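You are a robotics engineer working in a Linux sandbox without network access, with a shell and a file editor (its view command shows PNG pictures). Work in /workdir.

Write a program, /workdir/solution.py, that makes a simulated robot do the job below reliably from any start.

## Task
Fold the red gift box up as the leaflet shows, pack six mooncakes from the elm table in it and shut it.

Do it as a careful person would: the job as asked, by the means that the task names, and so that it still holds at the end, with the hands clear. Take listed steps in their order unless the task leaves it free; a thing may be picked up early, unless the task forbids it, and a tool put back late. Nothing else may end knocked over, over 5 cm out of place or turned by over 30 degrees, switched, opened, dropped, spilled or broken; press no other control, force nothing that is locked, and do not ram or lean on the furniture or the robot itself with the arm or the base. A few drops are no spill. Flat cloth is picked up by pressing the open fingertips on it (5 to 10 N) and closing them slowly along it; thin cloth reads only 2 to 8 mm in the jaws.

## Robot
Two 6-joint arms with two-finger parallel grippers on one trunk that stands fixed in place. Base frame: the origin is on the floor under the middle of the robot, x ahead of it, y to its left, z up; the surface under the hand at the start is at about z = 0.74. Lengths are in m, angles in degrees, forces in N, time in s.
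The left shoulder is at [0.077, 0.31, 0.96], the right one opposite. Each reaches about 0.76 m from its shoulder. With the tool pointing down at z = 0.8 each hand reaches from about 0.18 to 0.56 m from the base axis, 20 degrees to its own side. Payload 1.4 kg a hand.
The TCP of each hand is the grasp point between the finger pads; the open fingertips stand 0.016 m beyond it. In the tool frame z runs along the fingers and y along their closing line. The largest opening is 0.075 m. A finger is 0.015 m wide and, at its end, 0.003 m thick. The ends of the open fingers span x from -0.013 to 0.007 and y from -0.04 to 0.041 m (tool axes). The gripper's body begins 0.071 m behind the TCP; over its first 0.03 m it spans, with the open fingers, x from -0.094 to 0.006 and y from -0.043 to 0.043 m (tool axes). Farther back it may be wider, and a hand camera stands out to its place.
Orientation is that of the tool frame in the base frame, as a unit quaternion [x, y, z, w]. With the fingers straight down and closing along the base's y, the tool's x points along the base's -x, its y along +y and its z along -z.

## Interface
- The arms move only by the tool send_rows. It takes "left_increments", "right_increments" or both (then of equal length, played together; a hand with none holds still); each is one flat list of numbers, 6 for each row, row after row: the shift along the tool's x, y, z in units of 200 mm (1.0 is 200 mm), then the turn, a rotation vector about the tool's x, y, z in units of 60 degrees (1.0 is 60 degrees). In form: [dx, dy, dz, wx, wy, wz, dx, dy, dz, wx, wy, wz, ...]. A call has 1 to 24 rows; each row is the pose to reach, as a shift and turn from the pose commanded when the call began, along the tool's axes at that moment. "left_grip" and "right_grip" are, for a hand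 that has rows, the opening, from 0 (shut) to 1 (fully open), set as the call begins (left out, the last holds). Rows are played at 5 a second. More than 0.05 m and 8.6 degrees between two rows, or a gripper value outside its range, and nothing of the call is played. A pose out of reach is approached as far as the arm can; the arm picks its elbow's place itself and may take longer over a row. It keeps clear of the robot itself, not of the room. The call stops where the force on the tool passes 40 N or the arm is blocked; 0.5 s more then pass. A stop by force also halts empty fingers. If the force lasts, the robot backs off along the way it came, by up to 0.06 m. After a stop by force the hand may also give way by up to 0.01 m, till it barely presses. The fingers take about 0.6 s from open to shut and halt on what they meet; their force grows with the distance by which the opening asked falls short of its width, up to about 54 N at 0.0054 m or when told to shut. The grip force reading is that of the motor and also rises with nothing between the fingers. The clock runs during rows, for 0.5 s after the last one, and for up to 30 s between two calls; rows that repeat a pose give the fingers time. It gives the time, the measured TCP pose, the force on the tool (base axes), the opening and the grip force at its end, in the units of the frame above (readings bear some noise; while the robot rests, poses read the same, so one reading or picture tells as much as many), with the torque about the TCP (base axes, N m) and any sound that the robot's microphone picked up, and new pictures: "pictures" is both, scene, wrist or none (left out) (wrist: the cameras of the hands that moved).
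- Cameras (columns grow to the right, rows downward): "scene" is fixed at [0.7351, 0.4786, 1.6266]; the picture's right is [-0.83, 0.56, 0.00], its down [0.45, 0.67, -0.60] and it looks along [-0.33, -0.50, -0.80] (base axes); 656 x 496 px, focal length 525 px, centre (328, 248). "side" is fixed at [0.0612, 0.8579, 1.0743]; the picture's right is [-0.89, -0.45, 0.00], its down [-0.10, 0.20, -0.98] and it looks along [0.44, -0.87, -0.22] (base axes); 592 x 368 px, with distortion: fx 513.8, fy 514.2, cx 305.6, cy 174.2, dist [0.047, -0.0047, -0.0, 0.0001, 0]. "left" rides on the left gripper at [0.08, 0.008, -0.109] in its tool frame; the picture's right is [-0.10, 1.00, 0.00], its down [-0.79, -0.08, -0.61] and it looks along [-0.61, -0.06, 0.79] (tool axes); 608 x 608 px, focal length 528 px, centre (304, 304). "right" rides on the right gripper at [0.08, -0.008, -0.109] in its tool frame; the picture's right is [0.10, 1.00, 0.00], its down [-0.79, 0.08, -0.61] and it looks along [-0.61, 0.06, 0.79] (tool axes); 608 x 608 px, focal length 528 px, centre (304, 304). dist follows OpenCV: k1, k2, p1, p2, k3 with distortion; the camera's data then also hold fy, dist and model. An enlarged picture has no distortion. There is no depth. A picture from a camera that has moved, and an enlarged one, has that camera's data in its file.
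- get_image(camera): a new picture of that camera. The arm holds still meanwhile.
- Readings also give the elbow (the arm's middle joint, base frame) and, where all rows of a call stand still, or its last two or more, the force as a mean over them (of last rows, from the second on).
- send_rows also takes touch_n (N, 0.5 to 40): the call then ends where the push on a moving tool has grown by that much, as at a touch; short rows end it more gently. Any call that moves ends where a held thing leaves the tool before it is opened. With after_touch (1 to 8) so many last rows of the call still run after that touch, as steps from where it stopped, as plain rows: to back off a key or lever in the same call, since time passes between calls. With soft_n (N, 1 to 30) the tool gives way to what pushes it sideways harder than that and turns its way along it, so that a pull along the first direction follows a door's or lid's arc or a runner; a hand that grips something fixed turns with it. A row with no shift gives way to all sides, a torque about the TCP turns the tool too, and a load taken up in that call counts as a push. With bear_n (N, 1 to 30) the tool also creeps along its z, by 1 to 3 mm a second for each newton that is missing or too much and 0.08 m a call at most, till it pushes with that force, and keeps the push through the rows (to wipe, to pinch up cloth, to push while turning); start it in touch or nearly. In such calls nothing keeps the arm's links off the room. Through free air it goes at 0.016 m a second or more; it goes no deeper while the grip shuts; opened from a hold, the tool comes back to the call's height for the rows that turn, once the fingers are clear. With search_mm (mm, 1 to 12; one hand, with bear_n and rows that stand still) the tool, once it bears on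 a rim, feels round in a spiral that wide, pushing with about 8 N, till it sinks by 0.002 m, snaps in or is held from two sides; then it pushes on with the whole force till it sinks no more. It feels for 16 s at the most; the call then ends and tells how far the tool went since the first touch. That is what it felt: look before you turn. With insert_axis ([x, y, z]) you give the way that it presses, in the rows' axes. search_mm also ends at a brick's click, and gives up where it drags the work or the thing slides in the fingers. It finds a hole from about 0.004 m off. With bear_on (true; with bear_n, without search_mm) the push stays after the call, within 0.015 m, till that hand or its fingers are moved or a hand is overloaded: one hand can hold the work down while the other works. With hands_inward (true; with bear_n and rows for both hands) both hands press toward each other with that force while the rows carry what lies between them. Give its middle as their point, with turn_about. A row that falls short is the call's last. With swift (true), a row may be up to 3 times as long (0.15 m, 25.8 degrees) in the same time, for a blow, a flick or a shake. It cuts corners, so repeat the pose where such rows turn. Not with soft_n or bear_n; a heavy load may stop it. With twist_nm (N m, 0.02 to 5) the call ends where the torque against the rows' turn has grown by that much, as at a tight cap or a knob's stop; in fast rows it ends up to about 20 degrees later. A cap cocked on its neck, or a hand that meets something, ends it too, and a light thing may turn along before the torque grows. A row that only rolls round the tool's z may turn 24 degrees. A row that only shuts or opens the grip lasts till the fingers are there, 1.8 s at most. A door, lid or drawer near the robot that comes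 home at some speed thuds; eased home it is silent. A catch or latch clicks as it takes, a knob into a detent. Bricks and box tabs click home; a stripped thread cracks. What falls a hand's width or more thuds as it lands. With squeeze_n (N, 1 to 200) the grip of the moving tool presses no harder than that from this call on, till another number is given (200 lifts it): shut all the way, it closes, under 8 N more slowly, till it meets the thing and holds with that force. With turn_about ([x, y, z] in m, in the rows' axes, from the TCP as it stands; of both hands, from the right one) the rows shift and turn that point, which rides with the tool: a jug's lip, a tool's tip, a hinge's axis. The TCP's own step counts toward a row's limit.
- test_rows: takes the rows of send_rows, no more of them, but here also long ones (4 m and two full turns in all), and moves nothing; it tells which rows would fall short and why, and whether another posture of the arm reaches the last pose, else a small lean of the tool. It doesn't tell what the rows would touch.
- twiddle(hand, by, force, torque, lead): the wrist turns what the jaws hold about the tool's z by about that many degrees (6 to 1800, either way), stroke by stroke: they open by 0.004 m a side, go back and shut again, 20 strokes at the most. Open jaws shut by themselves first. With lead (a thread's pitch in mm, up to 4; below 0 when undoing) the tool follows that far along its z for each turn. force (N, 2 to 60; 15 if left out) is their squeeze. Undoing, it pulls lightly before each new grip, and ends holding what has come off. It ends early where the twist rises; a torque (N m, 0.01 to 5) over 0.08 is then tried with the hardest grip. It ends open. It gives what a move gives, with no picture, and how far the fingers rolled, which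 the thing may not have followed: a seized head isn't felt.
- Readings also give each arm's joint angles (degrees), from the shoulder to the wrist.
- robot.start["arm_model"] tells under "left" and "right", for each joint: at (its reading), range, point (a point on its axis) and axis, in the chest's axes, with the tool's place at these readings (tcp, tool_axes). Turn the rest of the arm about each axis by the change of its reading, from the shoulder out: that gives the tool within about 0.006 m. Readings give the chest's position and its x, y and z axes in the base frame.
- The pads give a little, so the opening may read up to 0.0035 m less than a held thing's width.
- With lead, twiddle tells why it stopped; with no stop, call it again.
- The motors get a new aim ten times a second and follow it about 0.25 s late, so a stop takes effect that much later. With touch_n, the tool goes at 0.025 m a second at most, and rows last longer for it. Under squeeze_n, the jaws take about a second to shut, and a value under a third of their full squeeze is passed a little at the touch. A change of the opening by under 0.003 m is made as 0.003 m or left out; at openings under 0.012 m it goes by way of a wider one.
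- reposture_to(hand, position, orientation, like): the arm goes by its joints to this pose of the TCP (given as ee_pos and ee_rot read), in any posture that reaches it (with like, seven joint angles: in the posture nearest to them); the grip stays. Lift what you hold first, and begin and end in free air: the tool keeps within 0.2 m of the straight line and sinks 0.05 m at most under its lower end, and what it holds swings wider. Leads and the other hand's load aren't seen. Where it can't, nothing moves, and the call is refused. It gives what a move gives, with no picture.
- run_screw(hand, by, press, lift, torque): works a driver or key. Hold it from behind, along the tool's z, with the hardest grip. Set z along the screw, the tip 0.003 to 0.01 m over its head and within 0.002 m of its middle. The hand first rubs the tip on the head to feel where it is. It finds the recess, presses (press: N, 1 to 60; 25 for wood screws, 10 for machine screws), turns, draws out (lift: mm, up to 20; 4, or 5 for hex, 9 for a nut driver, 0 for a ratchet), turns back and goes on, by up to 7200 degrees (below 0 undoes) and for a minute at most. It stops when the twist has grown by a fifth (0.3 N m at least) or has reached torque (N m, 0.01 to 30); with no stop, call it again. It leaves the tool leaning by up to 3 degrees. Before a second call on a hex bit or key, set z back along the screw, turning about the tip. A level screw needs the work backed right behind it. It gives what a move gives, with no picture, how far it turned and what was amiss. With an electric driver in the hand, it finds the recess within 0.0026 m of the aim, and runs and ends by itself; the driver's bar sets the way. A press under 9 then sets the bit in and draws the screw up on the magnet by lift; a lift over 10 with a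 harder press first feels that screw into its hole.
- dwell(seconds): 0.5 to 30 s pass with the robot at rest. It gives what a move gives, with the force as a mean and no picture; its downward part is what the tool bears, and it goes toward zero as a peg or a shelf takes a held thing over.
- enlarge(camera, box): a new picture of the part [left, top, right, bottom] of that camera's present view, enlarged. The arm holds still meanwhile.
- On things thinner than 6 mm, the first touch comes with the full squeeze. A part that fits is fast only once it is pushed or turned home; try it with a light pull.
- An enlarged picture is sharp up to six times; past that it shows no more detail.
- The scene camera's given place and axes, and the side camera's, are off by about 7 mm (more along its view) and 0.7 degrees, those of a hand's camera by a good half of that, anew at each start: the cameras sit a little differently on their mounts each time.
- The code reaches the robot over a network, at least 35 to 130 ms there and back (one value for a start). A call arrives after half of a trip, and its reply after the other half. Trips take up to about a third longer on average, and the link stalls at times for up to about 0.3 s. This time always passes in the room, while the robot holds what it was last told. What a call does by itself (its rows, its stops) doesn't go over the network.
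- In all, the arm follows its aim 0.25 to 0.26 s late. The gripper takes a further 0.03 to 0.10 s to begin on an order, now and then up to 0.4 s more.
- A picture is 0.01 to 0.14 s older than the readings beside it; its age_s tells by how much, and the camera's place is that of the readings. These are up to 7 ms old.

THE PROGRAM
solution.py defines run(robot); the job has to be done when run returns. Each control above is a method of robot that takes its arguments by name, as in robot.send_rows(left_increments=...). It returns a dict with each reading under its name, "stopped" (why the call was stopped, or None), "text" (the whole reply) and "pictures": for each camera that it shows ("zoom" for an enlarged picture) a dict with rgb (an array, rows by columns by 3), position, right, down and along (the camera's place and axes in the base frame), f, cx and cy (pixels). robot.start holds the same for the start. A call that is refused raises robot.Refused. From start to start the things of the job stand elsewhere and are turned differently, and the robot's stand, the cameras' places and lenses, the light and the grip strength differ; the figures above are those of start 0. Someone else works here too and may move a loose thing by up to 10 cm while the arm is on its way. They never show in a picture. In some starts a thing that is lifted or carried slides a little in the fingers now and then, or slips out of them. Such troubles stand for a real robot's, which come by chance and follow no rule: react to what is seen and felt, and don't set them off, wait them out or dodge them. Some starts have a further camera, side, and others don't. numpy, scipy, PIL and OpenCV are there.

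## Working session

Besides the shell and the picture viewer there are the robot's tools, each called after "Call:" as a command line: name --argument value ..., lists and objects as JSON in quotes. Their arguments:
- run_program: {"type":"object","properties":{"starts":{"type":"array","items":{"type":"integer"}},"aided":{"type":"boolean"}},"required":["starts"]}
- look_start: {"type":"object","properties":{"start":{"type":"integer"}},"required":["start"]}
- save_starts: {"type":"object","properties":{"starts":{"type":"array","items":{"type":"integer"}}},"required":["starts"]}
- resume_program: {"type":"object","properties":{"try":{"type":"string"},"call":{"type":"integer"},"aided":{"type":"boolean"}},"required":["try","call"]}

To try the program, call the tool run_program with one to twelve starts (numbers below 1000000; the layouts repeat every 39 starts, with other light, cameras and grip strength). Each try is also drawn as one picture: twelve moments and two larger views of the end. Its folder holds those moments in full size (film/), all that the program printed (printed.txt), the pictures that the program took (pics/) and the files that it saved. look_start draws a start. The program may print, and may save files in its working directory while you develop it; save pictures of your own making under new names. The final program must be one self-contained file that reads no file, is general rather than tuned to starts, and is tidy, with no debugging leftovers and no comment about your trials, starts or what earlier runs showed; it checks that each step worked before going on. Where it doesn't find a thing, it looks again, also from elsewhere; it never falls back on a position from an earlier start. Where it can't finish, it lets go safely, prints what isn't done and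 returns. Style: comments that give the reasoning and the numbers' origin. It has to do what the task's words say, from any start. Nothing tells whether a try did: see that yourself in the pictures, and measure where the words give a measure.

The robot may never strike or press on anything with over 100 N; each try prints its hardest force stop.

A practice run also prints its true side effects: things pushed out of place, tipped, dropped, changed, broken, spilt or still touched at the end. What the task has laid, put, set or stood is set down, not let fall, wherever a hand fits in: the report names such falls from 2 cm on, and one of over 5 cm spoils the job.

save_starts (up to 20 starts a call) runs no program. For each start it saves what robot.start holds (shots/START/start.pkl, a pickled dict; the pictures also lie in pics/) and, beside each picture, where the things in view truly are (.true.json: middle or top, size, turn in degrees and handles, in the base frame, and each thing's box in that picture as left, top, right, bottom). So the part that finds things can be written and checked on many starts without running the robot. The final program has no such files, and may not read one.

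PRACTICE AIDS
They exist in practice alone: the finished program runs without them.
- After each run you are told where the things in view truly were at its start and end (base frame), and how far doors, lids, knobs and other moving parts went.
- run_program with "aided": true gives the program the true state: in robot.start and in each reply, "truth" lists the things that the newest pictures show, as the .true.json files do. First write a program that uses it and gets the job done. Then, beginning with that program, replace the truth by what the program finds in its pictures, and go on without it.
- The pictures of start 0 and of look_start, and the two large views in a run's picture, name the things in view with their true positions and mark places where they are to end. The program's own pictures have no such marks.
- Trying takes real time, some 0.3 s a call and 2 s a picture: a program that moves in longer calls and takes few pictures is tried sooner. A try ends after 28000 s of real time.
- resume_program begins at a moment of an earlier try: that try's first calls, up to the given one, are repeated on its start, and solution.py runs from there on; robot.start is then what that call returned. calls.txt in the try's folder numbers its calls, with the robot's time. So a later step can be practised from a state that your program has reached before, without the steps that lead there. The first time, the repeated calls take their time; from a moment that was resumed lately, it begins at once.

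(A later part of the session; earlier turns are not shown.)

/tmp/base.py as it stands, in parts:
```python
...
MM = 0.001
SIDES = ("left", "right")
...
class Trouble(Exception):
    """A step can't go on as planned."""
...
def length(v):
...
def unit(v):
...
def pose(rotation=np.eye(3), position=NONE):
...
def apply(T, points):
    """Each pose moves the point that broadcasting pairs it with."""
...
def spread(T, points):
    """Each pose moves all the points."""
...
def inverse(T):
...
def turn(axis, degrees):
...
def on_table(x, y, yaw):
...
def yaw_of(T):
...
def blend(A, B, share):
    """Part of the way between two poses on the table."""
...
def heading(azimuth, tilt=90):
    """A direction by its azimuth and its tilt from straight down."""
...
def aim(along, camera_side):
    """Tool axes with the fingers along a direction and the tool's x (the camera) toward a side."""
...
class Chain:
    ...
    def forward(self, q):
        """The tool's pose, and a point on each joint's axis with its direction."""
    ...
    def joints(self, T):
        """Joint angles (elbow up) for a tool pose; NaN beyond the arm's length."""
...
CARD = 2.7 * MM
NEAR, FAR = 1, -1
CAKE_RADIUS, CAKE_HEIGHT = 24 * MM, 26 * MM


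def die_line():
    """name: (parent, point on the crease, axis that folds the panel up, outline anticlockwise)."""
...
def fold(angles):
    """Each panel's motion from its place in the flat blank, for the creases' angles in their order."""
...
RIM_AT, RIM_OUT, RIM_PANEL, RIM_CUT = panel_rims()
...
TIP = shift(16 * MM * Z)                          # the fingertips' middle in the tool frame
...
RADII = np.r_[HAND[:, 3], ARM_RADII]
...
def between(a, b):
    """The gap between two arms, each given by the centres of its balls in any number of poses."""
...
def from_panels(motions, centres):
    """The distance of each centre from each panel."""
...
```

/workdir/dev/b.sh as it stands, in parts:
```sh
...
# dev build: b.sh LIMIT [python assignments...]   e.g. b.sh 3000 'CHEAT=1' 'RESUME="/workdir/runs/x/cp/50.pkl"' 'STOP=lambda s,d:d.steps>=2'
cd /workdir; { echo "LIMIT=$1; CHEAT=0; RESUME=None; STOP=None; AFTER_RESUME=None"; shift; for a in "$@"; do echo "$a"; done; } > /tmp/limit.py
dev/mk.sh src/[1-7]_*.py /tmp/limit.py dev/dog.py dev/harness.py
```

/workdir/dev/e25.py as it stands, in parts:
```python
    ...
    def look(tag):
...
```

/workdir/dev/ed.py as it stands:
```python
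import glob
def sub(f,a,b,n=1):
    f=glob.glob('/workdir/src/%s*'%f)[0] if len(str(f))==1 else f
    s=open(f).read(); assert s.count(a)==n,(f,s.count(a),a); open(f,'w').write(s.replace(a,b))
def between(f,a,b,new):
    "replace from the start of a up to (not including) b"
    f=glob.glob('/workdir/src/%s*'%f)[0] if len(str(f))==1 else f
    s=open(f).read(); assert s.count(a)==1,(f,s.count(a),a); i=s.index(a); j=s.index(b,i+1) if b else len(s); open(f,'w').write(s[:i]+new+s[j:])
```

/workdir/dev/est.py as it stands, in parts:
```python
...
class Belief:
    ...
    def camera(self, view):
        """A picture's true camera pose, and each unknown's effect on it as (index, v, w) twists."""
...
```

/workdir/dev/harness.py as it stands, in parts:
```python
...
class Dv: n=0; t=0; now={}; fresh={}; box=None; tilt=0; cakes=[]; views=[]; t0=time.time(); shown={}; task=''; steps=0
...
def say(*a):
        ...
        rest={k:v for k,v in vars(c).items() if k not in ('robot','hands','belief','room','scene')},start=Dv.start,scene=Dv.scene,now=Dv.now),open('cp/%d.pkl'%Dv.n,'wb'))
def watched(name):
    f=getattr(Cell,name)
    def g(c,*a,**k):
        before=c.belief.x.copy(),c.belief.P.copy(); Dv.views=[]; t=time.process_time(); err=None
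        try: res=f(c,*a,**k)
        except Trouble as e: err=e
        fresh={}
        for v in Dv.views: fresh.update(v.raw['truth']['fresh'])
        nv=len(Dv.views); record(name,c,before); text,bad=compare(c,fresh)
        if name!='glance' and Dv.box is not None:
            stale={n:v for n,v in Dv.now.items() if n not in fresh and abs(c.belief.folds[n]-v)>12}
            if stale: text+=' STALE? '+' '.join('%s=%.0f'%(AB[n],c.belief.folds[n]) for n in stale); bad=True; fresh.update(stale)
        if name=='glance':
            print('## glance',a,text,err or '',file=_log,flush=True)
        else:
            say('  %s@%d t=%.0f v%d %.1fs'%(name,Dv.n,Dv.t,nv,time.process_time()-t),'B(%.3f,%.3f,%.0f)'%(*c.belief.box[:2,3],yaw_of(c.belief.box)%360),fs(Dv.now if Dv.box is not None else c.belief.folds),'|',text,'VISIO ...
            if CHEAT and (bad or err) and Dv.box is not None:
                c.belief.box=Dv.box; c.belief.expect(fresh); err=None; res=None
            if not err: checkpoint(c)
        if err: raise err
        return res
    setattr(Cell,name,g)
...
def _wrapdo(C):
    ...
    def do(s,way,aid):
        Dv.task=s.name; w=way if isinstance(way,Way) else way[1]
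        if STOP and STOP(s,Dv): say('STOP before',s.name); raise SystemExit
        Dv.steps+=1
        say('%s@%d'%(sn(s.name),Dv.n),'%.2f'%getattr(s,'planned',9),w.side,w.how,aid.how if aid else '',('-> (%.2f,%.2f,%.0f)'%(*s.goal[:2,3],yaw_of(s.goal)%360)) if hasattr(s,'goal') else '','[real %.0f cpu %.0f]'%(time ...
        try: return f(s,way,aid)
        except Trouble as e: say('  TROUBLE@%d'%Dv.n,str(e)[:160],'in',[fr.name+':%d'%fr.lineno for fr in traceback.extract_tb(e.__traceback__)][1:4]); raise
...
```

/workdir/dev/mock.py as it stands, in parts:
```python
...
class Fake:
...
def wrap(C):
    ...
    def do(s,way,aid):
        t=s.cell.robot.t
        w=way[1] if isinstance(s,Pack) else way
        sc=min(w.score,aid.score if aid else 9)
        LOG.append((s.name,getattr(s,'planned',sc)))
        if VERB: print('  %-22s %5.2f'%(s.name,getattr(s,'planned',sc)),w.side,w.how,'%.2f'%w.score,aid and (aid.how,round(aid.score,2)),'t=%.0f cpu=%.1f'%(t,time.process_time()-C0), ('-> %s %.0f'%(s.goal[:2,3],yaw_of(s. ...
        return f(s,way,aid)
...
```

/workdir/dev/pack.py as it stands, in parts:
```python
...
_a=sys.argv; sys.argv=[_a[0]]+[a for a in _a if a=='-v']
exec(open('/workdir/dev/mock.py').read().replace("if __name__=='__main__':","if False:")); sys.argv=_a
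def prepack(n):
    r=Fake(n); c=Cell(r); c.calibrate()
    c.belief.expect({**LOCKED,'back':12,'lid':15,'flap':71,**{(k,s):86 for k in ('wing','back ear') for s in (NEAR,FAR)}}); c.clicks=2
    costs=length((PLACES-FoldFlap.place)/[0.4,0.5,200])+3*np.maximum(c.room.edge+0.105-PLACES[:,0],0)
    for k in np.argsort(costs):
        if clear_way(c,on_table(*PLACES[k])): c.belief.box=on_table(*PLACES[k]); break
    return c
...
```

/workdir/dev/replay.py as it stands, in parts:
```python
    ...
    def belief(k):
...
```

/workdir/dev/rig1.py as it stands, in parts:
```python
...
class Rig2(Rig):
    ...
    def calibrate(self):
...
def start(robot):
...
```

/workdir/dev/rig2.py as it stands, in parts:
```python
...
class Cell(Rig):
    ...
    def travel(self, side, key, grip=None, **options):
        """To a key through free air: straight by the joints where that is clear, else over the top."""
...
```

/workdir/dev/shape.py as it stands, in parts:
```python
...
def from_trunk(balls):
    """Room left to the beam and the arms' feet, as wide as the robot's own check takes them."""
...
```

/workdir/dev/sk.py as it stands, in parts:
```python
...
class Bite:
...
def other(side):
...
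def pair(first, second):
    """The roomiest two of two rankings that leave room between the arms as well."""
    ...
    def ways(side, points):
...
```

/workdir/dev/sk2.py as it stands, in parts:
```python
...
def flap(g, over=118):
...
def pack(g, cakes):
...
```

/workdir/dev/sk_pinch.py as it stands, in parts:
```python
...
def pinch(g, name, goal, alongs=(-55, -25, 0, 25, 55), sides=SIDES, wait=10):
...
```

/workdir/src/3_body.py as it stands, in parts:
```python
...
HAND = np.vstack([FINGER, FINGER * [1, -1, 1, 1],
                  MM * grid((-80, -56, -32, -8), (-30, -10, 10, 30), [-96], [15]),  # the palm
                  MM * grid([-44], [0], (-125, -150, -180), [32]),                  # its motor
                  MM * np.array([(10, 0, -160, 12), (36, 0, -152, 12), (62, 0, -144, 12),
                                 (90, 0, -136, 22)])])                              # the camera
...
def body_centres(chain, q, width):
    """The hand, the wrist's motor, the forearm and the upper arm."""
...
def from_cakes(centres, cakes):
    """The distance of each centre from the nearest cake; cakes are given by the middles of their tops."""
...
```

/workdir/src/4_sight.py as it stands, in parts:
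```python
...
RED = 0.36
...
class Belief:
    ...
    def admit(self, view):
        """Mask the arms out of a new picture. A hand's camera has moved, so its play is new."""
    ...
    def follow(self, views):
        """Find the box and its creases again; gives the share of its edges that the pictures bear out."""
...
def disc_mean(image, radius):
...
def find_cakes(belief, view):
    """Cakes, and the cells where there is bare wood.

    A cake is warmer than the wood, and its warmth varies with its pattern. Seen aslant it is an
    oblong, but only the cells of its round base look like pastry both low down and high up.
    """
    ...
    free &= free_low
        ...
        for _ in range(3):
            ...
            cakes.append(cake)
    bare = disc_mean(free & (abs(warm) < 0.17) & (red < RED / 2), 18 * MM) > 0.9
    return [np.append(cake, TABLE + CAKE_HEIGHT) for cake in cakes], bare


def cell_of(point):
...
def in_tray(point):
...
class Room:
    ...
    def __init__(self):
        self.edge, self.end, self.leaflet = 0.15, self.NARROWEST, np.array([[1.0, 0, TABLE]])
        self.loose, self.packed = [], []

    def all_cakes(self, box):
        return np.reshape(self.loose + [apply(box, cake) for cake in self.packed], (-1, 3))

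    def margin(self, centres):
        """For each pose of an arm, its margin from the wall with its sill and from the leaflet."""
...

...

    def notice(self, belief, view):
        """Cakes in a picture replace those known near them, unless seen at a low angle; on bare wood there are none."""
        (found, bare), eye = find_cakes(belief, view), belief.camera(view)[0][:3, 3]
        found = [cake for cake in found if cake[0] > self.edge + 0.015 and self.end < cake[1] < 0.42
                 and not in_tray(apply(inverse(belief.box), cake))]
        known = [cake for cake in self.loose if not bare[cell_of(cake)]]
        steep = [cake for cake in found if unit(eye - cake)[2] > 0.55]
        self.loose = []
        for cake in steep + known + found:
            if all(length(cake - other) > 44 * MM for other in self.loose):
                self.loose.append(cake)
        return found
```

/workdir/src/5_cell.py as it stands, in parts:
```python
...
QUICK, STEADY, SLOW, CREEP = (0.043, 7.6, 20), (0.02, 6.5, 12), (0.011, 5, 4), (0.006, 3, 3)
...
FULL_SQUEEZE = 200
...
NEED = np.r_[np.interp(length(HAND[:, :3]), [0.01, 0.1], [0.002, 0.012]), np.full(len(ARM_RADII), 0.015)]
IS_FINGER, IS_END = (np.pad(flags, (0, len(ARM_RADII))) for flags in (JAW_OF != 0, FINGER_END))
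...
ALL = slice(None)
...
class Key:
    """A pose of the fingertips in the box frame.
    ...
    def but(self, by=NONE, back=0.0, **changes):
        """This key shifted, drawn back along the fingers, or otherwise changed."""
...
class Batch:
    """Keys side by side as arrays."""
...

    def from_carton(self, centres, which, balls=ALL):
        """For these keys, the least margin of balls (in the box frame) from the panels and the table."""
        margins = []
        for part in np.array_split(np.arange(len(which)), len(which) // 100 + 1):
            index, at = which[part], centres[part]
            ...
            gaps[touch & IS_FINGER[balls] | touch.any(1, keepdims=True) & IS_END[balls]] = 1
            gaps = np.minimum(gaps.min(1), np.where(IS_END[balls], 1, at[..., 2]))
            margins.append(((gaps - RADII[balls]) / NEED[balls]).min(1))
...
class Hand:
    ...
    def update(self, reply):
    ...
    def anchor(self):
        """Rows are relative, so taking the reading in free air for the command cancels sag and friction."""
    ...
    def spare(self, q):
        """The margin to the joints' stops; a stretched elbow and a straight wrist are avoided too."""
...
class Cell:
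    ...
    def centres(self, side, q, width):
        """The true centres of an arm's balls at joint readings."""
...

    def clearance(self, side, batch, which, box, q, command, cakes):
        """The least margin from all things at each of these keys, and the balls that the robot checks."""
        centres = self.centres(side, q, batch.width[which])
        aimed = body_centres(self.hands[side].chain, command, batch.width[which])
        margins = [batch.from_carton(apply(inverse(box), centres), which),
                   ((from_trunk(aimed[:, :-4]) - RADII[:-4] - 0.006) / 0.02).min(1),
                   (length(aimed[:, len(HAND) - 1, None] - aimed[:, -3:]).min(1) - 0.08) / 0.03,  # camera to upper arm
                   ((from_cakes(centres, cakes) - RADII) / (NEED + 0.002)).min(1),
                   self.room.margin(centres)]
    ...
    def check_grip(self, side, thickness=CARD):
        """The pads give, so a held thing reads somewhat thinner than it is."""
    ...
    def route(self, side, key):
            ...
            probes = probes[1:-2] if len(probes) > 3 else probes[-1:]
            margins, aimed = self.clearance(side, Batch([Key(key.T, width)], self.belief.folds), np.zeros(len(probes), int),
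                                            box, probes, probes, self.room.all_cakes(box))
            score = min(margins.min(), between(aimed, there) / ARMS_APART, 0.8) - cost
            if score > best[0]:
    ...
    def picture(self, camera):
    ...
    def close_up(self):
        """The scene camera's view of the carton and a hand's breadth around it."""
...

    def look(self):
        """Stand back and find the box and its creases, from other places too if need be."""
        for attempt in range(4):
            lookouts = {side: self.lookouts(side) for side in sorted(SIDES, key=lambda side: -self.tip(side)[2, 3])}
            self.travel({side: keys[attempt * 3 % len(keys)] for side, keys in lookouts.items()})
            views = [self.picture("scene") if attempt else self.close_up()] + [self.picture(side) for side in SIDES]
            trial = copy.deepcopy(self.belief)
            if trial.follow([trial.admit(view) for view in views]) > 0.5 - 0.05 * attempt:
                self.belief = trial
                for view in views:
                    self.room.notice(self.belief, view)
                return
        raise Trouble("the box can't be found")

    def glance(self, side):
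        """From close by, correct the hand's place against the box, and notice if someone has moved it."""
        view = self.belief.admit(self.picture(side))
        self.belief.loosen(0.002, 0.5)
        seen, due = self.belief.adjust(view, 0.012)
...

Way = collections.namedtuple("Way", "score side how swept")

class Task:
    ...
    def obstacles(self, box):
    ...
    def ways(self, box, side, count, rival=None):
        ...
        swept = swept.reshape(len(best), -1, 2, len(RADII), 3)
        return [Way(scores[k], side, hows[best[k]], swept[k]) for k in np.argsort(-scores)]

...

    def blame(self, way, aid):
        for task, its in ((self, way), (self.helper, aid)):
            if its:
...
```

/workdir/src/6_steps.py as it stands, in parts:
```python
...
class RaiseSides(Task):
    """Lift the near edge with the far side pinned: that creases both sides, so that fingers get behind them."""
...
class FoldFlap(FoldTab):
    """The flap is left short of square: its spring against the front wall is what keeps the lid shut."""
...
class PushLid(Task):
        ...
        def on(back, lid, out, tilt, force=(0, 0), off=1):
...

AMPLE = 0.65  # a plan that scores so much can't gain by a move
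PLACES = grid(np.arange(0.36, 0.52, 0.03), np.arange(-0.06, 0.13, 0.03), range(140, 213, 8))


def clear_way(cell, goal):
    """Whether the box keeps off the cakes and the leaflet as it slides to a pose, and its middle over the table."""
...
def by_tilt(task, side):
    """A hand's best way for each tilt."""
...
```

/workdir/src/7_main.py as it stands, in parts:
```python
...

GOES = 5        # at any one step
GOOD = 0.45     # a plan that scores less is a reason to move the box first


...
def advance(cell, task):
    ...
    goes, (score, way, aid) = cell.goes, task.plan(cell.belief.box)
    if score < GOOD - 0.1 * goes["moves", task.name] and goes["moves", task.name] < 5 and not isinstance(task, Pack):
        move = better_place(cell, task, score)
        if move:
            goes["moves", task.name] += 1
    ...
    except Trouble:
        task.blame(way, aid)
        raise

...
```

```bash
cd /workdir; cp -r src /tmp/src_0730; cat > /tmp/e1.py <<'E'
exec(open('/workdir/dev/ed.py').read())
# ---- carton: spots
sub(2,'''CAKE_RADIUS, CAKE_HEIGHT = 24 * MM, 26 * MM
''','''CAKE_RADIUS, CAKE_HEIGHT = 24 * MM, 26 * MM
# The cakes' tops when packed: 10 mm between them, and room along the walls for the wings and the flap.
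SPOTS = [np.array([x, y, CARD + CAKE_HEIGHT]) for x, y in MM * grid((-58, 0, 58), (37, -20))]
''')
# ---- sight
sub(4,'''    """Cakes, and the cells where there is bare wood.''','''    """Cakes, and the cells where there is bare wood or card.''')
sub(4,'''    bare = disc_mean(free & (abs(warm) < 0.17) & (red < RED / 2), 18 * MM) > 0.9
''','''    bare = disc_mean(free & ((abs(warm) < 0.17) & (red < RED / 2) | (red > RED)), 16 * MM) > 0.85
''')
sub(4,'''        self.loose, self.packed = [], []

''','''        self.loose, self.packed, self.vacated = [], [], []

''')
sub(4,'''    def margin(self, centres):''','''    @contextlib.contextmanager
    def without(self, cakes):
        """For planning what follows once some cakes have been taken away."""
        kept, self.loose = self.loose, [cake for cake in self.loose if all(length(cake - it) > 0.02 for it in cakes)]
        try:
            yield
        finally:
            self.loose = kept

    def margin(self, centres):''')
between(4,'    def notice(self, belief, view):',None,'''    def notice(self, belief, view):
        """Cakes in a picture replace those known near them, unless seen at a low angle.

        A known cake is gone where its place is in plain sight and bare. Gives the cakes that show.
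        """
        (found, bare), eye, box = find_cakes(belief, view), belief.camera(view)[0][:3, 3], belief.box

        def gone(cake):
            ray = cake + np.outer(np.arange(0, 0.25, 0.008), unit(eye - cake))
            return bare[cell_of(cake)] and from_panels(belief.motions(), ray).min() > 0.016

        def steep(cake):
            return unit(eye - cake)[2] > 0.55

        found = [cake for cake in found if cake[0] > self.edge + 0.015 and self.end < cake[1] < 0.42
                 and (steep(cake) or not in_tray(apply(inverse(box), cake)))]
        self.packed = [cake for cake in self.packed if not gone(apply(box, cake))]
        known, self.loose = [cake for cake in self.loose if not gone(cake)], []
        for cake in list(filter(steep, found)) + known + found:
            if length(self.all_cakes(box) - cake).min(initial=1) > 44 * MM:
                self.loose.append(cake)
        return found
''')
# ---- cell
sub(5,'''    def from_carton(self, centres, which, balls=ALL):
        """For these keys, the least margin of balls (in the box frame) from the panels and the table."""
        margins = []
''','''    def from_carton(self, centres, which, balls=ALL, berth=0):
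        """For these keys, the least margin of balls (in the box frame) from the panels and the table."""
        margins, berth = [], np.broadcast_to(berth, len(which))
''')
sub(5,'''np.minimum(gaps.min(1), np.where(IS_END''','''np.minimum(gaps.min(1) - berth[part, None], np.where(IS_END''')
sub(5,'''    def clearance(self, side, batch, which, box, q, command, cakes):
        """The least margin from all things at each of these keys, and the balls that the robot checks."""
''','''    def clearance(self, side, batch, which, box, q, command, cakes, berth=0):
        """The least margin from all things at each of these keys, and the balls that the robot checks.

        A berth is further room to keep in passing, as a panel may stand some degrees off.
        """
''')
sub(5,'''centres), which),
''','''centres), which, berth=berth),
''')
sub(5,'''((from_cakes(centres, cakes) - RADII) / (NEED + 0.002)).min(1),''','''((from_cakes(centres, cakes) - RADII - np.reshape(berth, (-1, 1)) / 2) / (NEED + 0.002)).min(1),''')
sub(5,'''            margins, aimed = self.clearance(side, Batch([Key(key.T, width)], self.belief.folds), np.zeros(len(probes), int),
                                            box, probes, probes, self.room.all_cakes(box))
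''','''            tips = (inverse(box) @ hand.chain.forward(probes)[0] @ TIP)[:, :3, 3]
            berth = np.clip(0.4 * cdist(tips, [here[:3, 3], key.T[:3, 3]]).min(1) - 0.006, 0, 0.02)
            margins, aimed = self.clearance(side, Batch([Key(key.T, width)], self.belief.folds), np.zeros(len(probes), int),
                                            box, probes, probes, self.room.all_cakes(box), berth)
''')
between(5,'    def look(self):','    def glance(','''    def look(self):
        """Stand back and find the box, its creases and a cake to pack; from other places too if need be."""
        found = False
        for attempt in range(4):
            lookouts = {side: self.lookouts(side) for side in sorted(SIDES, key=lambda side: -self.tip(side)[2, 3])}
            self.travel({side: keys[attempt * 3 % len(keys)] for side, keys in lookouts.items()})
            views = [self.picture("scene") if attempt else self.close_up()] + [self.picture(side) for side in SIDES]
            trial = copy.deepcopy(self.belief)
            if trial.follow([trial.admit(view) for view in views]) > 0.5 - 0.05 * attempt:
                self.belief, found = trial, True
                for view in views:
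                    self.room.notice(self.belief, view)
                if self.room.loose or len(self.room.packed) == len(SPOTS):
                    break
        if not found:
            raise Trouble("the box can't be found")

''')
sub(5,'''"score side how swept")''','''"score task side how swept")''')
sub(5,'''Way(scores[k], side, hows''','''Way(scores[k], self, side, hows''')
between(5,'''
    def blame(self, way, aid):''',None,'')
# ---- steps
between(6,'def clear_way(cell, goal):',None,'''def in_the_way(cell, goal):
    """The cakes that the box would touch as it slides to a pose.

    None where it would touch the leaflet or the wall, or where its middle would leave the table.
    """
    room, box = cell.room, cell.belief.box
    outline = apply(fold(np.degrees(cell.belief["folds"]))[RIM_PANEL[::3]], RIM_AT[::3])
    poses = blend(box, goal, np.linspace(0, 1, 9))
    points = spread(poses, outline)

    def tight(gaps):
        return gaps[-1] <= min(0.012, gaps[0] + 0.002) or gaps.min() <= min(0.008, gaps[0] - 0.002)

    if tight(np.min([cdist(points[:, ::3].reshape(-1, 3), room.leaflet).reshape(9, -1).min(1) - 0.01,
                     points[..., 1].min(1) - room.end - 0.01,
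                     points[..., 0].mean(1) - room.edge - 0.025, poses[:, 0, 3] - room.edge - 0.045], 0)):
        return None
    return [cake for cake in room.loose if tight(from_cakes(points, cake[None]).min(1))]


def better_place(cell, task, now):
    """A move of the box after which a task scores clearly better than now, as a task with its plan; else None.

    Where cakes bar the only good way, the task is to put one of them aside.
    """
    box, best, to_beat, tests, options = cell.belief.box, None, -1, 0, []
    here = np.array([*box[:2, 3], yaw_of(box) % 360])
    costs = (length((PLACES - task.place) / [0.4, 0.5, 200]) + length((PLACES - here) / [2, 2, 800])
             + 3 * np.maximum(cell.room.edge + 0.105 - PLACES[:, 0], 0))  # the floor had better not overhang
    for place, cost in zip(PLACES, costs):
        goal = on_table(*place)
        cakes = in_the_way(cell, goal) if length((place - here) / [0.02, 0.02, 6]) >= 1 else None
        if cakes is not None and (not cakes or now < 0.2):
            options.append((cost + 0.3 * len(cakes), goal, cakes))
    mover = Drag if max(cell.belief.folds["side", s] for s in (NEAR, FAR)) < 15 else Carry
    for cost, goal, cakes in sorted(options, key=lambda option: option[0]):
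        if AMPLE - cost <= to_beat or tests >= 90:
            break
        tests += 1
        with cell.room.without(cakes):
            score = min(task.plan(goal, 16)[0], AMPLE)
        for stride in mover.STRIDES if score > max(now + 0.12, to_beat + cost) else ():
            with cell.room.without(cakes):
                move = mover(cell, blend(box, goal, stride))
                plan = move.plan(box, 20)
            if cakes and plan[0] > 0.2:
                move = MoveCake(cell, cakes[:1], resting_places(cell, cakes[0], goal))
                plan = move.plan(box)
            if plan[0] > 0.2:
                worth = score - cost - (1 - stride * mover.FOLLOWS) / 3
                if worth > to_beat:
                    best, to_beat = (move, plan), worth
                break
            tests += 3
    return best


# ------------------------------------------------------------------------------------------------
# The cakes. Held with the same tilt at both ends of its way, a cake is set down level.

TILTS = (-20, -10, 0, 8, 18, 30, 40, 46, 50)  # any flatter, and the camera would touch the table
CAKE_SQUEEZE = 4                              # cakes keep a dent from 7 N on


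class Put(Task):
    """The jaws round the upper part of a cake, whose top is given in the box frame."""

    grid = [TILTS, range(60, 301, 15)]
    place = FoldFlap.place

    def __init__(self, cell, top):
        self.cell, self.top, self.name = cell, top, (type(self).__name__, *np.round(top[:2], 1))
        self.by_tilt = {(side, way.how[0]): way for side in SIDES for way in self.ways(cell.belief.box, side, 120)[::-1]}

    def grasp(self, tilt, azimuth, width):
        tip = self.top - 0.017 * Z + 0.007 * heading(azimuth) * np.sin(np.radians(tilt))
        return Key(pose(aim(heading(azimuth, tilt), -heading(azimuth)), tip), width, touch=("floor",))

    def keys(self, *how):
        key = self.grasp(*how, 0.054)
        return [key.but(0.055 * Z), key.but(0.025 * Z), key]


class Pick(Put):
    def __init__(self, cell, cake):
        self.cake = cake
        with cell.room.without([cake]):
            super().__init__(cell, apply(inverse(cell.belief.box), cake))

    def keys(self, *how):
        key = self.grasp(*how, 0.068)
        return [key.but(0.03 * Z, back=0.06), key.but(0.03 * Z), key]

    def pairs(self, put):
        """The ways to take this cake and to set it down that go together, each with its score."""
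        return [(min(way.score, put.by_tilt[tilt].score), way, put.by_tilt[tilt])
                for tilt, way in self.by_tilt.items() if tilt in put.by_tilt]


def carriage(cell, side, start, end):
    """Keys from over one place to over another, with their margin and their cost.

    A cake may slip, so it goes round the lid and no higher than it and the hand have to.
    """
    box, folds, hand = cell.belief.box, cell.belief.folds, cell.hands[side]
    outline = apply(fold(np.degrees(cell.belief["folds"]))[RIM_PANEL], RIM_AT)
    cakes, rises, options = cell.room.all_cakes(box), np.arange(0, 0.13, 0.015), []
    tops, a, b = apply(inverse(box), cakes), start.T[:3, 3], end.T[:3, 3]

    def judge(shares, places, heights, berth):
        turns = turn(Z, shares * yaw_of(end.T @ inverse(start.T))) @ start.T[:3, :3]
        keys = [Key(T, 2 * CAKE_RADIUS) for T in pose(turns, np.column_stack([places, heights]))]
        batch = Batch(keys, folds)
        q = cell.joints(side, batch, box)[0]
        clear = cell.clearance(side, batch, np.arange(len(keys)), box, q, q, cakes, berth)[0]
        return np.fmin(hand.spare(q), clear), keys

    for via in [(a + b)[:2] / 2, *grid((0.17, -0.17), (a[1], a[1] / 2))]:
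        corners = np.array([a[:2], via, (via[0], (via[1] + b[1]) / 2), b[:2]])
        run = np.r_[0, np.cumsum(length(np.diff(corners, axis=0)))]
        shares = np.linspace(0, 1, int(run[-1] / 0.02) + 2)
        places = np.column_stack([np.interp(shares * run[-1], run, corners[:, k]) for k in (0, 1)])
        berth = np.minimum(0.25 * run[-1] * np.minimum(shares, 1 - shares), 0.012)
        below = np.maximum(np.where(cdist(places, outline[:, :2]) < 0.04, outline[:, 2], 0).max(1),
                           np.where(cdist(places, tops[:, :2]) < 0.062, tops[:, 2], 0).max(1, initial=0))
        heights = (below + 0.011 + a[2])[:, None] + rises
        shares_, places_, berth_ = (np.repeat(values, len(rises), 0) for values in (shares, places, berth))
        margins = judge(shares_, places_, heights.ravel(), berth_)[0].reshape(heights.shape)
        lowest = np.argmax(margins > np.minimum(margins.max(1, keepdims=True) - 0.1, AMPLE), 1)
        heights = ndimage.maximum_filter1d(heights[:, 0] + rises[lowest], 3)
        margins, keys = judge(shares, places, heights, berth)
        options.append((margins.min(), 2 * heights.max() + 0.3 * run[-1], keys))
    return max(options, key=lambda option: min(option[0], AMPLE) - option[1])


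def resting_places(cell, cake, goal):
    """The nearest free places for a cake that an arm reaches well, clear of the box's way to a goal.

    Other things lie on the table's left part, so there only a place where a cake has been will do.
    """
    room, box = cell.room, cell.belief.box
    places = grid(np.arange(room.edge + 0.05, 0.62, 0.03), np.arange(room.end + 0.07, 0.2, 0.03), [cake[2]])
    places = np.vstack([places, *room.vacated])
    motions = blend(box, goal, np.linspace(0, 1, 5))[:, None] @ fold(np.degrees(cell.belief["folds"]))
    with room.without([cake]):
        gaps = np.min([from_panels(motions, places).min((0, 1)) - 0.055, from_cakes(places, room.all_cakes(box)) - 0.045,
                       cdist(places, room.leaflet).min(1) - 0.08, length(places - cake) - 0.04], 0)
    reach = length(abs(places[:, :2]) - [0.06, 0.3])  # from the nearer arm's foot
    order = np.argsort(length(places - cake) + 3 * np.maximum(abs(reach - 0.39) - 0.09, 0))
    return list(apply(inverse(box), places[order][gaps[order] > 0][:8]))


class MoveCake(Task):
    """Carry one of some cakes to one of some places, which are given in the box frame."""

    def __init__(self, cell, cakes, places):
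        super().__init__(cell)
        self.picks = [Pick(cell, cake) for cake in cakes]
        with cell.room.without(cakes if len(cakes) == 1 else []):
            self.puts = [Put(cell, place) for place in places]

    def course(self, way, aid):
        with self.cell.room.without([way.task.cake]):
            return carriage(self.cell, way.side, way.task.keys(*way.how)[2], aid.task.keys(*aid.how)[2])

    def plan(self, box, count=8):
        def worth(score, way, aid):
            """Cakes that lie far off need a flat hand, for which the box has room only early on."""
            return min(score, AMPLE) - abs(way.how[0] - 18) / 400 + 0.1 * way.task.cake[0]

        options = [(-9, -9, None, None)]
        pairs = [pair for pick in self.picks for put in self.puts for pair in pick.pairs(put)]
        for score, way, aid in sorted(pairs, key=lambda pair: -worth(*pair))[:count]:
            margin, cost, _ = self.course(way, aid)
            options.append((worth(min(score, margin), way, aid) - cost, min(score, margin), way, aid))
        return max(options, key=lambda option: option[0])[1:]

    def do(self, way, aid):
        cell, room, side, pick = self.cell, self.cell.room, way.side, way.task
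        cell.travel({other(side): cell.lookouts(other(side), np.concatenate([way.swept, aid.swept]))[0],
                     side: pick.keys(*way.how)[0]})
        room.notice(cell.belief, cell.belief.admit(cell.picture(side)))
        near = [cake for cake in room.loose if length(cake - pick.cake) < 0.025]
        if not near:
            raise Trouble("a cake isn't where it was")
        pick.cake, pick.top = near[0], apply(inverse(cell.belief.box), near[0])
        picks, puts, keys = pick.keys(*way.how), aid.task.keys(*aid.how), self.course(way, aid)[2]
        cell.do(side, *picks[1:], pace=(0.014, 6, 8), hold=1)
        room.loose = [cake for cake in room.loose if cake is not pick.cake]
        cell.pinch(side, picks[2], 2 * CAKE_RADIUS, CAKE_SQUEEZE)
        try:
            cell.do(side, *keys, pace=(0.03, 7, 12), hold=1, holding=True)
            cell.hands[side].anchor()
            cell.check_grip(side, 2 * CAKE_RADIUS)
            if in_tray(aid.task.top):
                cell.glance(side)
            cell.do(side, puts[2], pace=SLOW, hold=1, holding=True)
        except Trouble:
            # A cake that is still held goes back, or it would fall when the jaws open.
            if cell.hands[side].width > 0.03:
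                nearest = np.argmin([length((key.T - cell.tip(side))[:3, 3]) for key in keys])
                cell.do(side, *keys[nearest::-1], picks[2], hold=1)
            raise
        cell.do(side, puts[2], grip=puts[2].width, squeeze_n=FULL_SQUEEZE, hold=2)
        if in_tray(aid.task.top):
            room.packed.append(aid.task.top)
        else:
            room.loose.append(apply(cell.belief.box, aid.task.top))
        room.vacated.append(pick.cake)
        cell.do(side, *puts[1::-1])


class Pack(MoveCake):
    """Bring a cake to the next free spot; one that has fallen into the box comes first."""

    def __init__(self, cell):
        room = cell.room
        strays = [cake for cake in room.loose if in_tray(apply(inverse(cell.belief.box), cake))]
        spots = [spot for spot in SPOTS if all(length(spot - cake) > 0.02 for cake in room.packed)]
        super().__init__(cell, strays[:1] or room.loose, spots[:1])
        self.name = f"cake {len(room.packed) + 1}"

    def detour(self, now):
        """Where no wrist can do it in one go: a move of a cake or of the box that helps, with its plan; else None."""
        cell, box, put = self.cell, self.cell.belief.box, self.puts[0]
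        for pick in self.picks:
            places = [place for place in resting_places(cell, pick.cake, box)
                      if any(pair[0] > max(now + 0.12, GOOD) for pair in Pick(cell, apply(box, place)).pairs(put))]
            move = MoveCake(cell, [pick.cake], places)
            plan = move.plan(box)
            if plan[0] > now + 0.12:
                return move, plan
        return better_place(cell, put, put.plan(box)[0])
''')
sub(6,'''AMPLE = 0.65  # a plan that scores so much can't gain by a move
''','''GOOD, AMPLE = 0.45, 0.65  # a plan that scores less is a reason for a move; one that scores more can't gain by it
''')
sub(7,'''GOES = 5        # at any one step
GOOD = 0.45     # a plan that scores less is a reason to move the box first
''','''GOES = 5  # at any one step
''')
sub(7,''' and not isinstance(task, Pack):
        move = better_place(cell, task, score)
''',''':
        move = task.detour(score) if isinstance(task, Pack) else better_place(cell, task, score)
''')
sub(7,'''        task.blame(way, aid)
''','''        cell.tried.update((its.task.name, its.side, its.how) for its in (way, aid) if its)
''')
sub('/workdir/dev/mock.py','w=way[1] if isinstance(s,Pack) else way','w=way')
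sub('/workdir/dev/mock.py',"""('-> %s %.0f'%(s.goal[:2,3],yaw_of(s.goal)%360)) if hasattr(s,'goal') else '')""","""('-> %s %.0f'%(s.goal[:2,3],yaw_of(s.goal)%360)) if hasattr(s,'goal') else (way.task.cake[:2].round(2),apply(s.cell.belief.box,aid.task.top)[:2].round(2),'high %.3f'%max(k.T[2,3] for k in s.course(way,aid)[2])) if isinstance(s,MoveCake) else '')""")
sub('/workdir/dev/pack.py','if clear_way(c,on_table(*PLACES[k])):','if in_the_way(c,on_table(*PLACES[k]))==[]:')
sub('/workdir/dev/harness.py','''w=way if isinstance(way,Way) else way[1]''','w=way')
sub('/workdir/dev/harness.py',"""if hasattr(s,'goal') else '','[real""","""if hasattr(s,'goal') else '%s->%s'%((way.task.cake[:2]*1000).round(),(apply(s.cell.belief.box,aid.task.top)[:2]*1000).round()) if isinstance(s,MoveCake) else '','[real""")
sub('/workdir/dev/harness.py',"""            print('## glance',a,text,err or '',file=_log,flush=True)
""","""            print('## glance',a,text,err or '',Dv.adj,file=_log,flush=True)
            if err and str(Dv.task).startswith('cake') and LENIENT: say('   glance failed (ignored)',Dv.adj); err=res=None
""")
sub('/workdir/dev/harness.py',"""def watched(name):""","""_adj=Belief.adjust
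def adj(b,*a):
    Dv.adj=r=_adj(b,*a); return r
Belief.adjust=adj; Dv.adj=None
def watched(name):""")
sub('/workdir/dev/b.sh','CHEAT=0;','CHEAT=0; LENIENT=0;')
E
python3 /tmp/e1.py && cat dev/base.py | head -20 && timeout 500 python3 dev/pack.py 34 12 30 -v
```

```text
import os
os.environ.setdefault('OMP_NUM_THREADS','1'); os.environ.setdefault('OPENBLAS_NUM_THREADS','1')
import glob,pickle,sys,json,time
for f in sorted(glob.glob('/workdir/src/[1-7]_*.py')): exec(compile(open(f).read(),f,'exec'))
np.set_printoptions(precision=2,suppress=True,linewidth=200)
cv2.setNumThreads(1)
== 34 box [0.401, 0.068] 192.0 edge 0.18 end -0.48 leaflet x 0.55 6 cakes
   at [0.42 0.06] 164 [[0.46, 0.28], [0.47, -0.28], [0.21, 0.23], [0.33, -0.34], [0.34, 0.31], [0.23, -0.18]]
  cake 1                  1.02 left (18, 270) 1.05 ((18, 150), np.float64(1.02)) t=4 cpu=3.0 (array([0.46, 0.28]), array([0.47, 0.01]), 'high 0.064')
  cake 2                  0.85 left (8, 195) 1.03 ((8, 60), np.float64(0.85)) t=28 cpu=6.2 (array([0.34, 0.31]), array([0.48, 0.06]), 'high 0.064')
  cake 3                  1.01 right (18, 180) 1.05 ((18, 195), np.float64(1.05)) t=51 cpu=9.2 (array([ 0.47, -0.28]), array([0.41, 0.02]), 'high 0.062')
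  cake 4                  0.65 left (-10, 210) 0.67 ((-10, 75), np.float64(0.65)) t=72 cpu=12.2 (array([0.21, 0.23]), array([0.43, 0.08]), 'high 0.064')
  cake 5                  0.77 right (18, 105) 1.02 ((18, 225), np.float64(0.77)) t=95 cpu=15.1 (array([ 0.33, -0.34]), array([0.35, 0.04]), 'high 0.072')
  MoveCake                0.76 right (-10, 150) 0.76 ((-10, 135), np.float64(1.03)) t=122 cpu=20.9 (array([ 0.23, -0.18]), array([ 0.32, -0.2 ]), 'high 0.020')
  cake 6                  0.69 right (8, 120) 0.69 ((8, 210), np.float64(0.75)) t=142 cpu=23.5 (array([ 0.32, -0.2 ]), array([0.37, 0.1 ]), 'high 0.125')
   c1:1.0 c2:0.8 c3:1.0 c4:0.7 c5:0.8 MoveCake:0.8 c6:0.7 sim 166 cpu 24
== 12 box [0.515, 0.106] 152.0 edge 0.35 end -0.43 leaflet x 0.77 6 cakes
   at [0.45 0.06] 164 [[0.48, 0.34], [0.75, -0.2], [0.44, -0.26], [0.59, 0.34], [0.55, -0.26], [0.68, 0.34]]
  cake 1                  1.02 left (18, 195) 1.03 ((18, 150), np.float64(1.02)) t=4 cpu=2.2 (array([0.59, 0.34]), array([0.5 , 0.01]), 'high 0.064')
  cake 2                  0.72 left (8, 210) 1.05 ((8, 60), np.float64(0.73)) t=24 cpu=4.3 (array([0.48, 0.34]), array([0.51, 0.06]), 'high 0.064')
  cake 3                  1.04 right (18, 195) 1.05 ((18, 210), np.float64(1.04)) t=47 cpu=6.3 (array([ 0.55, -0.26]), array([0.44, 0.02]), 'high 0.084')
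  cake 4                  0.97 right (18, 180) 1.04 ((18, 225), np.float64(0.97)) t=66 cpu=8.3 (array([ 0.44, -0.26]), array([0.46, 0.08]), 'high 0.062')
  MoveCake                1.04 left (40, 195) 1.04 ((40, 240), np.float64(1.06)) t=87 cpu=14.3 (array([0.68, 0.34]), array([0.59, 0.34]), 'high 0.020')
  cake 5                  0.76 left (18, 195) 1.03 ((18, 225), np.float64(0.76)) t=105 cpu=16.3 (array([0.59, 0.34]), array([0.38, 0.04]), 'high 0.064')
  MoveCake                0.29 right (50, 210) 0.29 ((50, 270), np.float64(0.47)) t=126 cpu=19.7 (array([ 0.75, -0.2 ]), array([ 0.55, -0.21]), 'high 0.020')
  cake 6                  0.74 right (18, 210) 1.05 ((18, 225), np.float64(0.77)) t=144 cpu=21.8 (array([ 0.55, -0.21]), array([0.4, 0.1]), 'high 0.062')
   c1:1.0 c2:0.7 c3:1.0 c4:1.0 MoveCake:1.0 c5:0.8 MoveCake:0.3 c6:0.7 sim 163 cpu 22
== 30 box [0.402, -0.026] 150.0 edge 0.20 end -0.52 leaflet x 0.58 6 cakes
   at [0.42 0.06] 164 [[0.27, 0.15], [0.64, -0.33], [0.54, 0.17], [0.41, -0.34], [0.5, -0.23], [0.45, 0.23]]
  cake 1                  1.02 left (18, 180) 1.05 ((18, 150), np.float64(1.02)) t=4 cpu=3.0 (array([0.54, 0.17]), array([0.47, 0.01]), 'high 0.064')
  cake 2                  0.82 left (8, 180) 1.05 ((8, 60), np.float64(0.82)) t=22 cpu=6.1 (array([0.45, 0.23]), array([0.48, 0.06]), 'high 0.064')
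  cake 3                  1.01 left (18, 75) 1.01 ((18, 195), np.float64(1.06)) t=42 cpu=9.0 (array([0.27, 0.15]), array([0.41, 0.02]), 'high 0.062')
  cake 4                  1.02 right (18, 195) 1.04 ((18, 225), np.float64(1.02)) t=62 cpu=12.1 (array([ 0.5 , -0.23]), array([0.43, 0.08]), 'high 0.062')
  cake 5                  0.76 right (18, 120) 1.04 ((18, 225), np.float64(0.76)) t=82 cpu=15.3 (array([ 0.41, -0.34]), array([0.35, 0.04]), 'high 0.068')
  MoveCake                1.03 right (30, 225) 1.03 ((30, 225), np.float64(1.06)) t=107 cpu=21.7 (array([ 0.64, -0.33]), array([ 0.55, -0.3 ]), 'high 0.020')
  cake 6                  0.76 right (18, 195) 1.05 ((18, 225), np.float64(0.76)) t=123 cpu=25.2 (array([ 0.55, -0.3 ]), array([0.37, 0.1 ]), 'high 0.062')
   c1:1.0 c2:0.8 c3:1.0 c4:1.0 c5:0.8 MoveCake:1.0 c6:0.8 sim 145 cpu 26
```

```bash
cd /workdir; (timeout 560 python3 dev/mock.py 1 22 27 7 -v > /tmp/m1.txt 2>&1 &) ; cat > /tmp/t2.py <<'E'
exec(open('/workdir/dev/pack.py').read().replace("if __name__=='__main__':\n  for","if False:\n  for"))
def parts(c,side,keys,cakes,box):
    b=Batch(keys,c.belief.folds); q,cmd=c.joints(side,b,box); h=c.hands[side]; w=np.arange(len(keys))
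    if not np.isfinite(q).all(): return None
    cen=c.centres(side,q,b.width); aim_=body_centres(h.chain,cmd,b.width)
    sp=((np.minimum(q-h.chain.range[:,0],h.chain.range[:,1]-q)-[3,3,12,3,8,3])/[12,12,25,12,12,12])
    return dict(spare=sp.min(0),carton=b.from_carton(apply(inverse(box),cen),w).min(),trunk=((from_trunk(aim_[:,:-4])-RADII[:-4]-.006)/.02).min(1),cam=((length(aim_[:,len(HAND)-1,None]-aim_[:,-3:]).min(1)-.08)/.03).min(),cakes=((from_cakes(cen,cakes)-RADII)/(NEED+.002)).min(),room=c.room.margin(cen).min())
def show(c,t,box):
    for side in t.sides:
        ws=t.ways(box,side,40)
        for w in ws[:1]: print('   ',t.name,side,'%.2f'%w.score,w.how,{k:np.round(v,1).tolist() for k,v in parts(c,side,t.keys(*w.how),t.obstacles(box),box).items()})
        if not ws: print('   ',t.name,side,'none')
E
cat > /tmp/t5.py <<'E'
exec(open('/tmp/t2.py').read())
c=Cell(Fake(3)); c.calibrate(); t=RaiseSides(c)
for p in ((.36,-.035,192),(.38,-.035,180),(.39,-.03,172),(.39,0,164),(.39,0,156),(.42,0,164)):
    box=on_table(*p); print(p,'%.2f'%t.plan(box)[0],in_the_way(c,box)); show(c,t,box); show(c,t.helper,box)
E
python3 /tmp/t5.py
```

```text
box [0.36, -0.035] 192.0 edge 0.15 end -0.54 leaflet x 0.52 6 cakes
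(0.36, -0.035, 192) -1.43 None
    RaiseSides left -1.43 ((30, 30), -0.03, -30, 1) {'spare': [7.5, 4.9, 1.4, 2.3, 4.1, 7.3], 'carton': 2.5, 'trunk': [1.2, 1.0, 2.2, 2.6, 1.5, 2.2, 2.3, 3.2, 2.8, 7.5, 2.2, 2.4, 2.7, -0.8, -1.4], 'cam': 4.8, 'cakes': 7.7, 'room': 10.1}
    RaiseSides right -1.43 ((30, 30), -0.03, -30, -1) {'spare': [7.6, 5.2, 1.3, 0.8, 3.1, 5.3], 'carton': 0.1, 'trunk': [-0.0, -0.2, 1.4, 1.5, 1.0, 1.8, 1.3, 2.0, 2.1, 6.1, 1.4, 1.6, 2.1, -1.2, -1.4], 'cam': 3.0, 'cakes': 8.7, 'room': 10.9}
    Pin left 1.02 (-0.045, 5, 90, 0) {'spare': [11.1, 4.4, 1.7, 1.9, 6.4, 6.1], 'carton': 2.3, 'trunk': [10.3, 9.4], 'cam': 6.3, 'cakes': 8.1, 'room': 3.6}
    Pin right 1.02 (0.02, 5, 210, -90) {'spare': [11.8, 4.8, 2.1, 2.5, 6.6, 3.3], 'carton': 2.0, 'trunk': [9.9, 9.5], 'cam': 8.6, 'cakes': 12.1, 'room': 1.9}
(0.38, -0.035, 180) -0.32 None
    RaiseSides left -0.83 ((30, 30), -0.03, -30, 1) {'spare': [8.0, 5.3, 0.9, 2.8, 4.9, 6.2], 'carton': 2.5, 'trunk': [1.7, 1.6, 3.2, 3.3, 3.2, 3.0, 3.3, 3.9, 3.7, 8.3, 3.1, 3.3, 3.8, -0.3, -0.8], 'cam': 5.3, 'cakes': 6.1, 'room': 10.2}
    RaiseSides right -0.32 ((30, 30), -0.03, -30, -1) {'spare': [8.0, 4.6, 1.7, -0.2, 3.4, 6.2], 'carton': 0.1, 'trunk': [1.3, 1.2, 2.2, 2.8, 2.8, 3.0, 2.9, 3.5, 3.4, 7.6, 2.9, 3.3, 4.0, -0.1, -0.3], 'cam': 2.8, 'cakes': 7.4, 'room': 10.4}
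    Pin left 1.01 (-0.045, 5, 150, 90) {'spare': [11.7, 4.4, 1.7, 2.1, 6.7, 2.1], 'carton': 2.0, 'trunk': [10.2, 10.0], 'cam': 9.5, 'cakes': 5.5, 'room': 1.6}
    Pin right 1.02 (-0.02, 5, 210, -90) {'spare': [11.8, 4.5, 1.8, 2.2, 6.7, 2.2], 'carton': 2.0, 'trunk': [10.2, 10.1], 'cam': 9.5, 'cakes': 11.1, 'room': 1.9}
(0.39, -0.03, 172) -0.02 None
    RaiseSides left -0.02 ((30, 30), 0.03, -30, 1) {'spare': [9.2, 6.3, 0.1, 3.6, 4.4, 4.9], 'carton': 2.5, 'trunk': [2.3, 2.2, 3.8, 3.9, 3.9, 3.6, 4.3, 4.8, 4.6, 7.8, 4.0, 4.3, 4.8, 0.3, -0.0], 'cam': 5.5, 'cakes': 2.2, 'room': 10.1}
    RaiseSides right -1.64 ((30, 30), 0.03, 30, -1) {'spare': [8.3, 5.8, 0.7, 3.2, 4.7, 6.3], 'carton': 2.6, 'trunk': [2.5, 2.4, 3.5, 4.0, 2.4, 2.8, 3.7, 4.2, 3.5, 7.8, 3.5, 3.5, 3.8, -1.6, -0.4], 'cam': 5.1, 'cakes': 5.2, 'room': 9.6}
    Pin left 0.95 (-0.045, 20, 90, 0) {'spare': [11.5, 3.9, 1.1, 1.7, 5.2, 4.2], 'carton': 2.1, 'trunk': [10.6, 9.3], 'cam': 8.4, 'cakes': 4.2, 'room': 1.6}
    Pin right 1.02 (0.045, 5, 270, 0) {'spare': [11.8, 4.5, 1.7, 1.9, 6.3, 5.2], 'carton': 2.3, 'trunk': [10.2, 10.1], 'cam': 7.0, 'cakes': 12.6, 'room': 1.9}
(0.39, 0, 164) -0.02 None
    RaiseSides left -0.02 ((30, 30), 0, -30, 1) {'spare': [9.4, 6.6, -0.0, 3.4, 4.2, 4.2], 'carton': 3.5, 'trunk': [1.8, 1.7, 3.3, 3.4, 3.7, 3.5, 4.3, 5.1, 4.7, 7.8, 4.0, 4.2, 4.6, 0.3, 0.2], 'cam': 5.7, 'cakes': 2.2, 'room': 9.9}
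    RaiseSides right -1.42 ((30, 30), 0.03, 30, -1) {'spare': [8.0, 5.1, 1.3, 2.4, 4.2, 7.2], 'carton': 2.6, 'trunk': [3.0, 2.4, 3.6, 3.8, 2.5, 2.9, 3.4, 4.0, 3.6, 8.3, 3.3, 3.6, 3.8, -1.4, -0.4], 'cam': 4.9, 'cakes': 2.6, 'room': 9.2}
    Pin left 1.00 (-0.045, 5, 180, 90) {'spare': [11.8, 4.4, 1.6, 2.0, 6.6, 1.0], 'carton': 1.5, 'trunk': [10.3, 10.0], 'cam': 10.4, 'cakes': 5.0, 'room': 1.4}
    Pin right 1.02 (0.045, 5, 270, 0) {'spare': [11.6, 4.5, 1.7, 1.9, 6.4, 6.0], 'carton': 2.3, 'trunk': [10.3, 10.0], 'cam': 6.4, 'cakes': 11.5, 'room': 2.2}
(0.39, 0, 156) 0.03 None
    RaiseSides left 0.03 ((30, 30), -0.03, -30, 1) {'spare': [9.2, 6.6, 0.0, 3.6, 4.2, 3.7], 'carton': 2.5, 'trunk': [1.1, 0.9, 2.5, 2.6, 3.3, 3.1, 4.0, 5.0, 4.5, 8.0, 3.9, 3.8, 4.2, 0.0, 0.1], 'cam': 6.1, 'cakes': 2.4, 'room': 9.6}
    RaiseSides right -1.12 ((30, 30), 0.03, 30, -1) {'spare': [7.9, 4.7, 1.7, 2.0, 3.8, 7.8], 'carton': 2.6, 'trunk': [3.7, 2.3, 3.5, 3.7, 2.2, 3.1, 2.9, 3.7, 3.4, 7.9, 2.9, 3.1, 3.3, -1.1, -0.9], 'cam': 4.7, 'cakes': 2.4, 'room': 8.6}
    Pin left 1.01 (-0.02, 5, 180, 90) {'spare': [11.5, 3.9, 1.1, 1.5, 6.6, 1.4], 'carton': 1.5, 'trunk': [10.6, 9.2], 'cam': 10.1, 'cakes': 7.5, 'room': 1.4}
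    Pin right 1.02 (0.045, 5, 270, 0) {'spare': [11.7, 4.7, 2.0, 2.3, 6.4, 6.6], 'carton': 2.3, 'trunk': [10.0, 9.9], 'cam': 6.1, 'cakes': 12.4, 'room': 2.5}
(0.42, 0, 164) 0.32 None
    RaiseSides left 0.32 ((30, 30), -0.03, -30, 1) {'spare': [9.4, 6.1, 0.3, 3.7, 4.3, 4.3], 'carton': 2.5, 'trunk': [2.9, 2.7, 4.4, 4.5, 4.8, 4.6, 5.3, 5.8, 5.4, 8.3, 4.9, 5.2, 5.7, 1.4, 0.9], 'cam': 6.2, 'cakes': 2.8, 'room': 9.0}
    RaiseSides right -0.50 ((30, 30), 0.03, 30, -1) {'spare': [8.4, 4.8, 1.4, 2.2, 4.4, 7.0], 'carton': 2.6, 'trunk': [4.5, 3.8, 5.1, 5.2, 3.7, 4.0, 4.6, 4.9, 4.2, 8.6, 4.5, 4.7, 5.1, -0.5, 0.4], 'cam': 4.9, 'cakes': 2.9, 'room': 7.9}
    Pin left 0.37 (-0.02, 5, 180, 90) {'spare': [11.7, 3.3, 0.4, 0.7, 6.6, 1.0], 'carton': 1.5, 'trunk': [10.3, 9.0], 'cam': 10.3, 'cakes': 6.3, 'room': 0.4}
    Pin right 0.97 (0.045, 5, 210, -90) {'spare': [12.3, 4.8, 2.1, 2.5, 6.6, 1.4], 'carton': 2.0, 'trunk': [9.9, 9.8], 'cam': 10.1, 'cakes': 12.1, 'room': 1.0}
```

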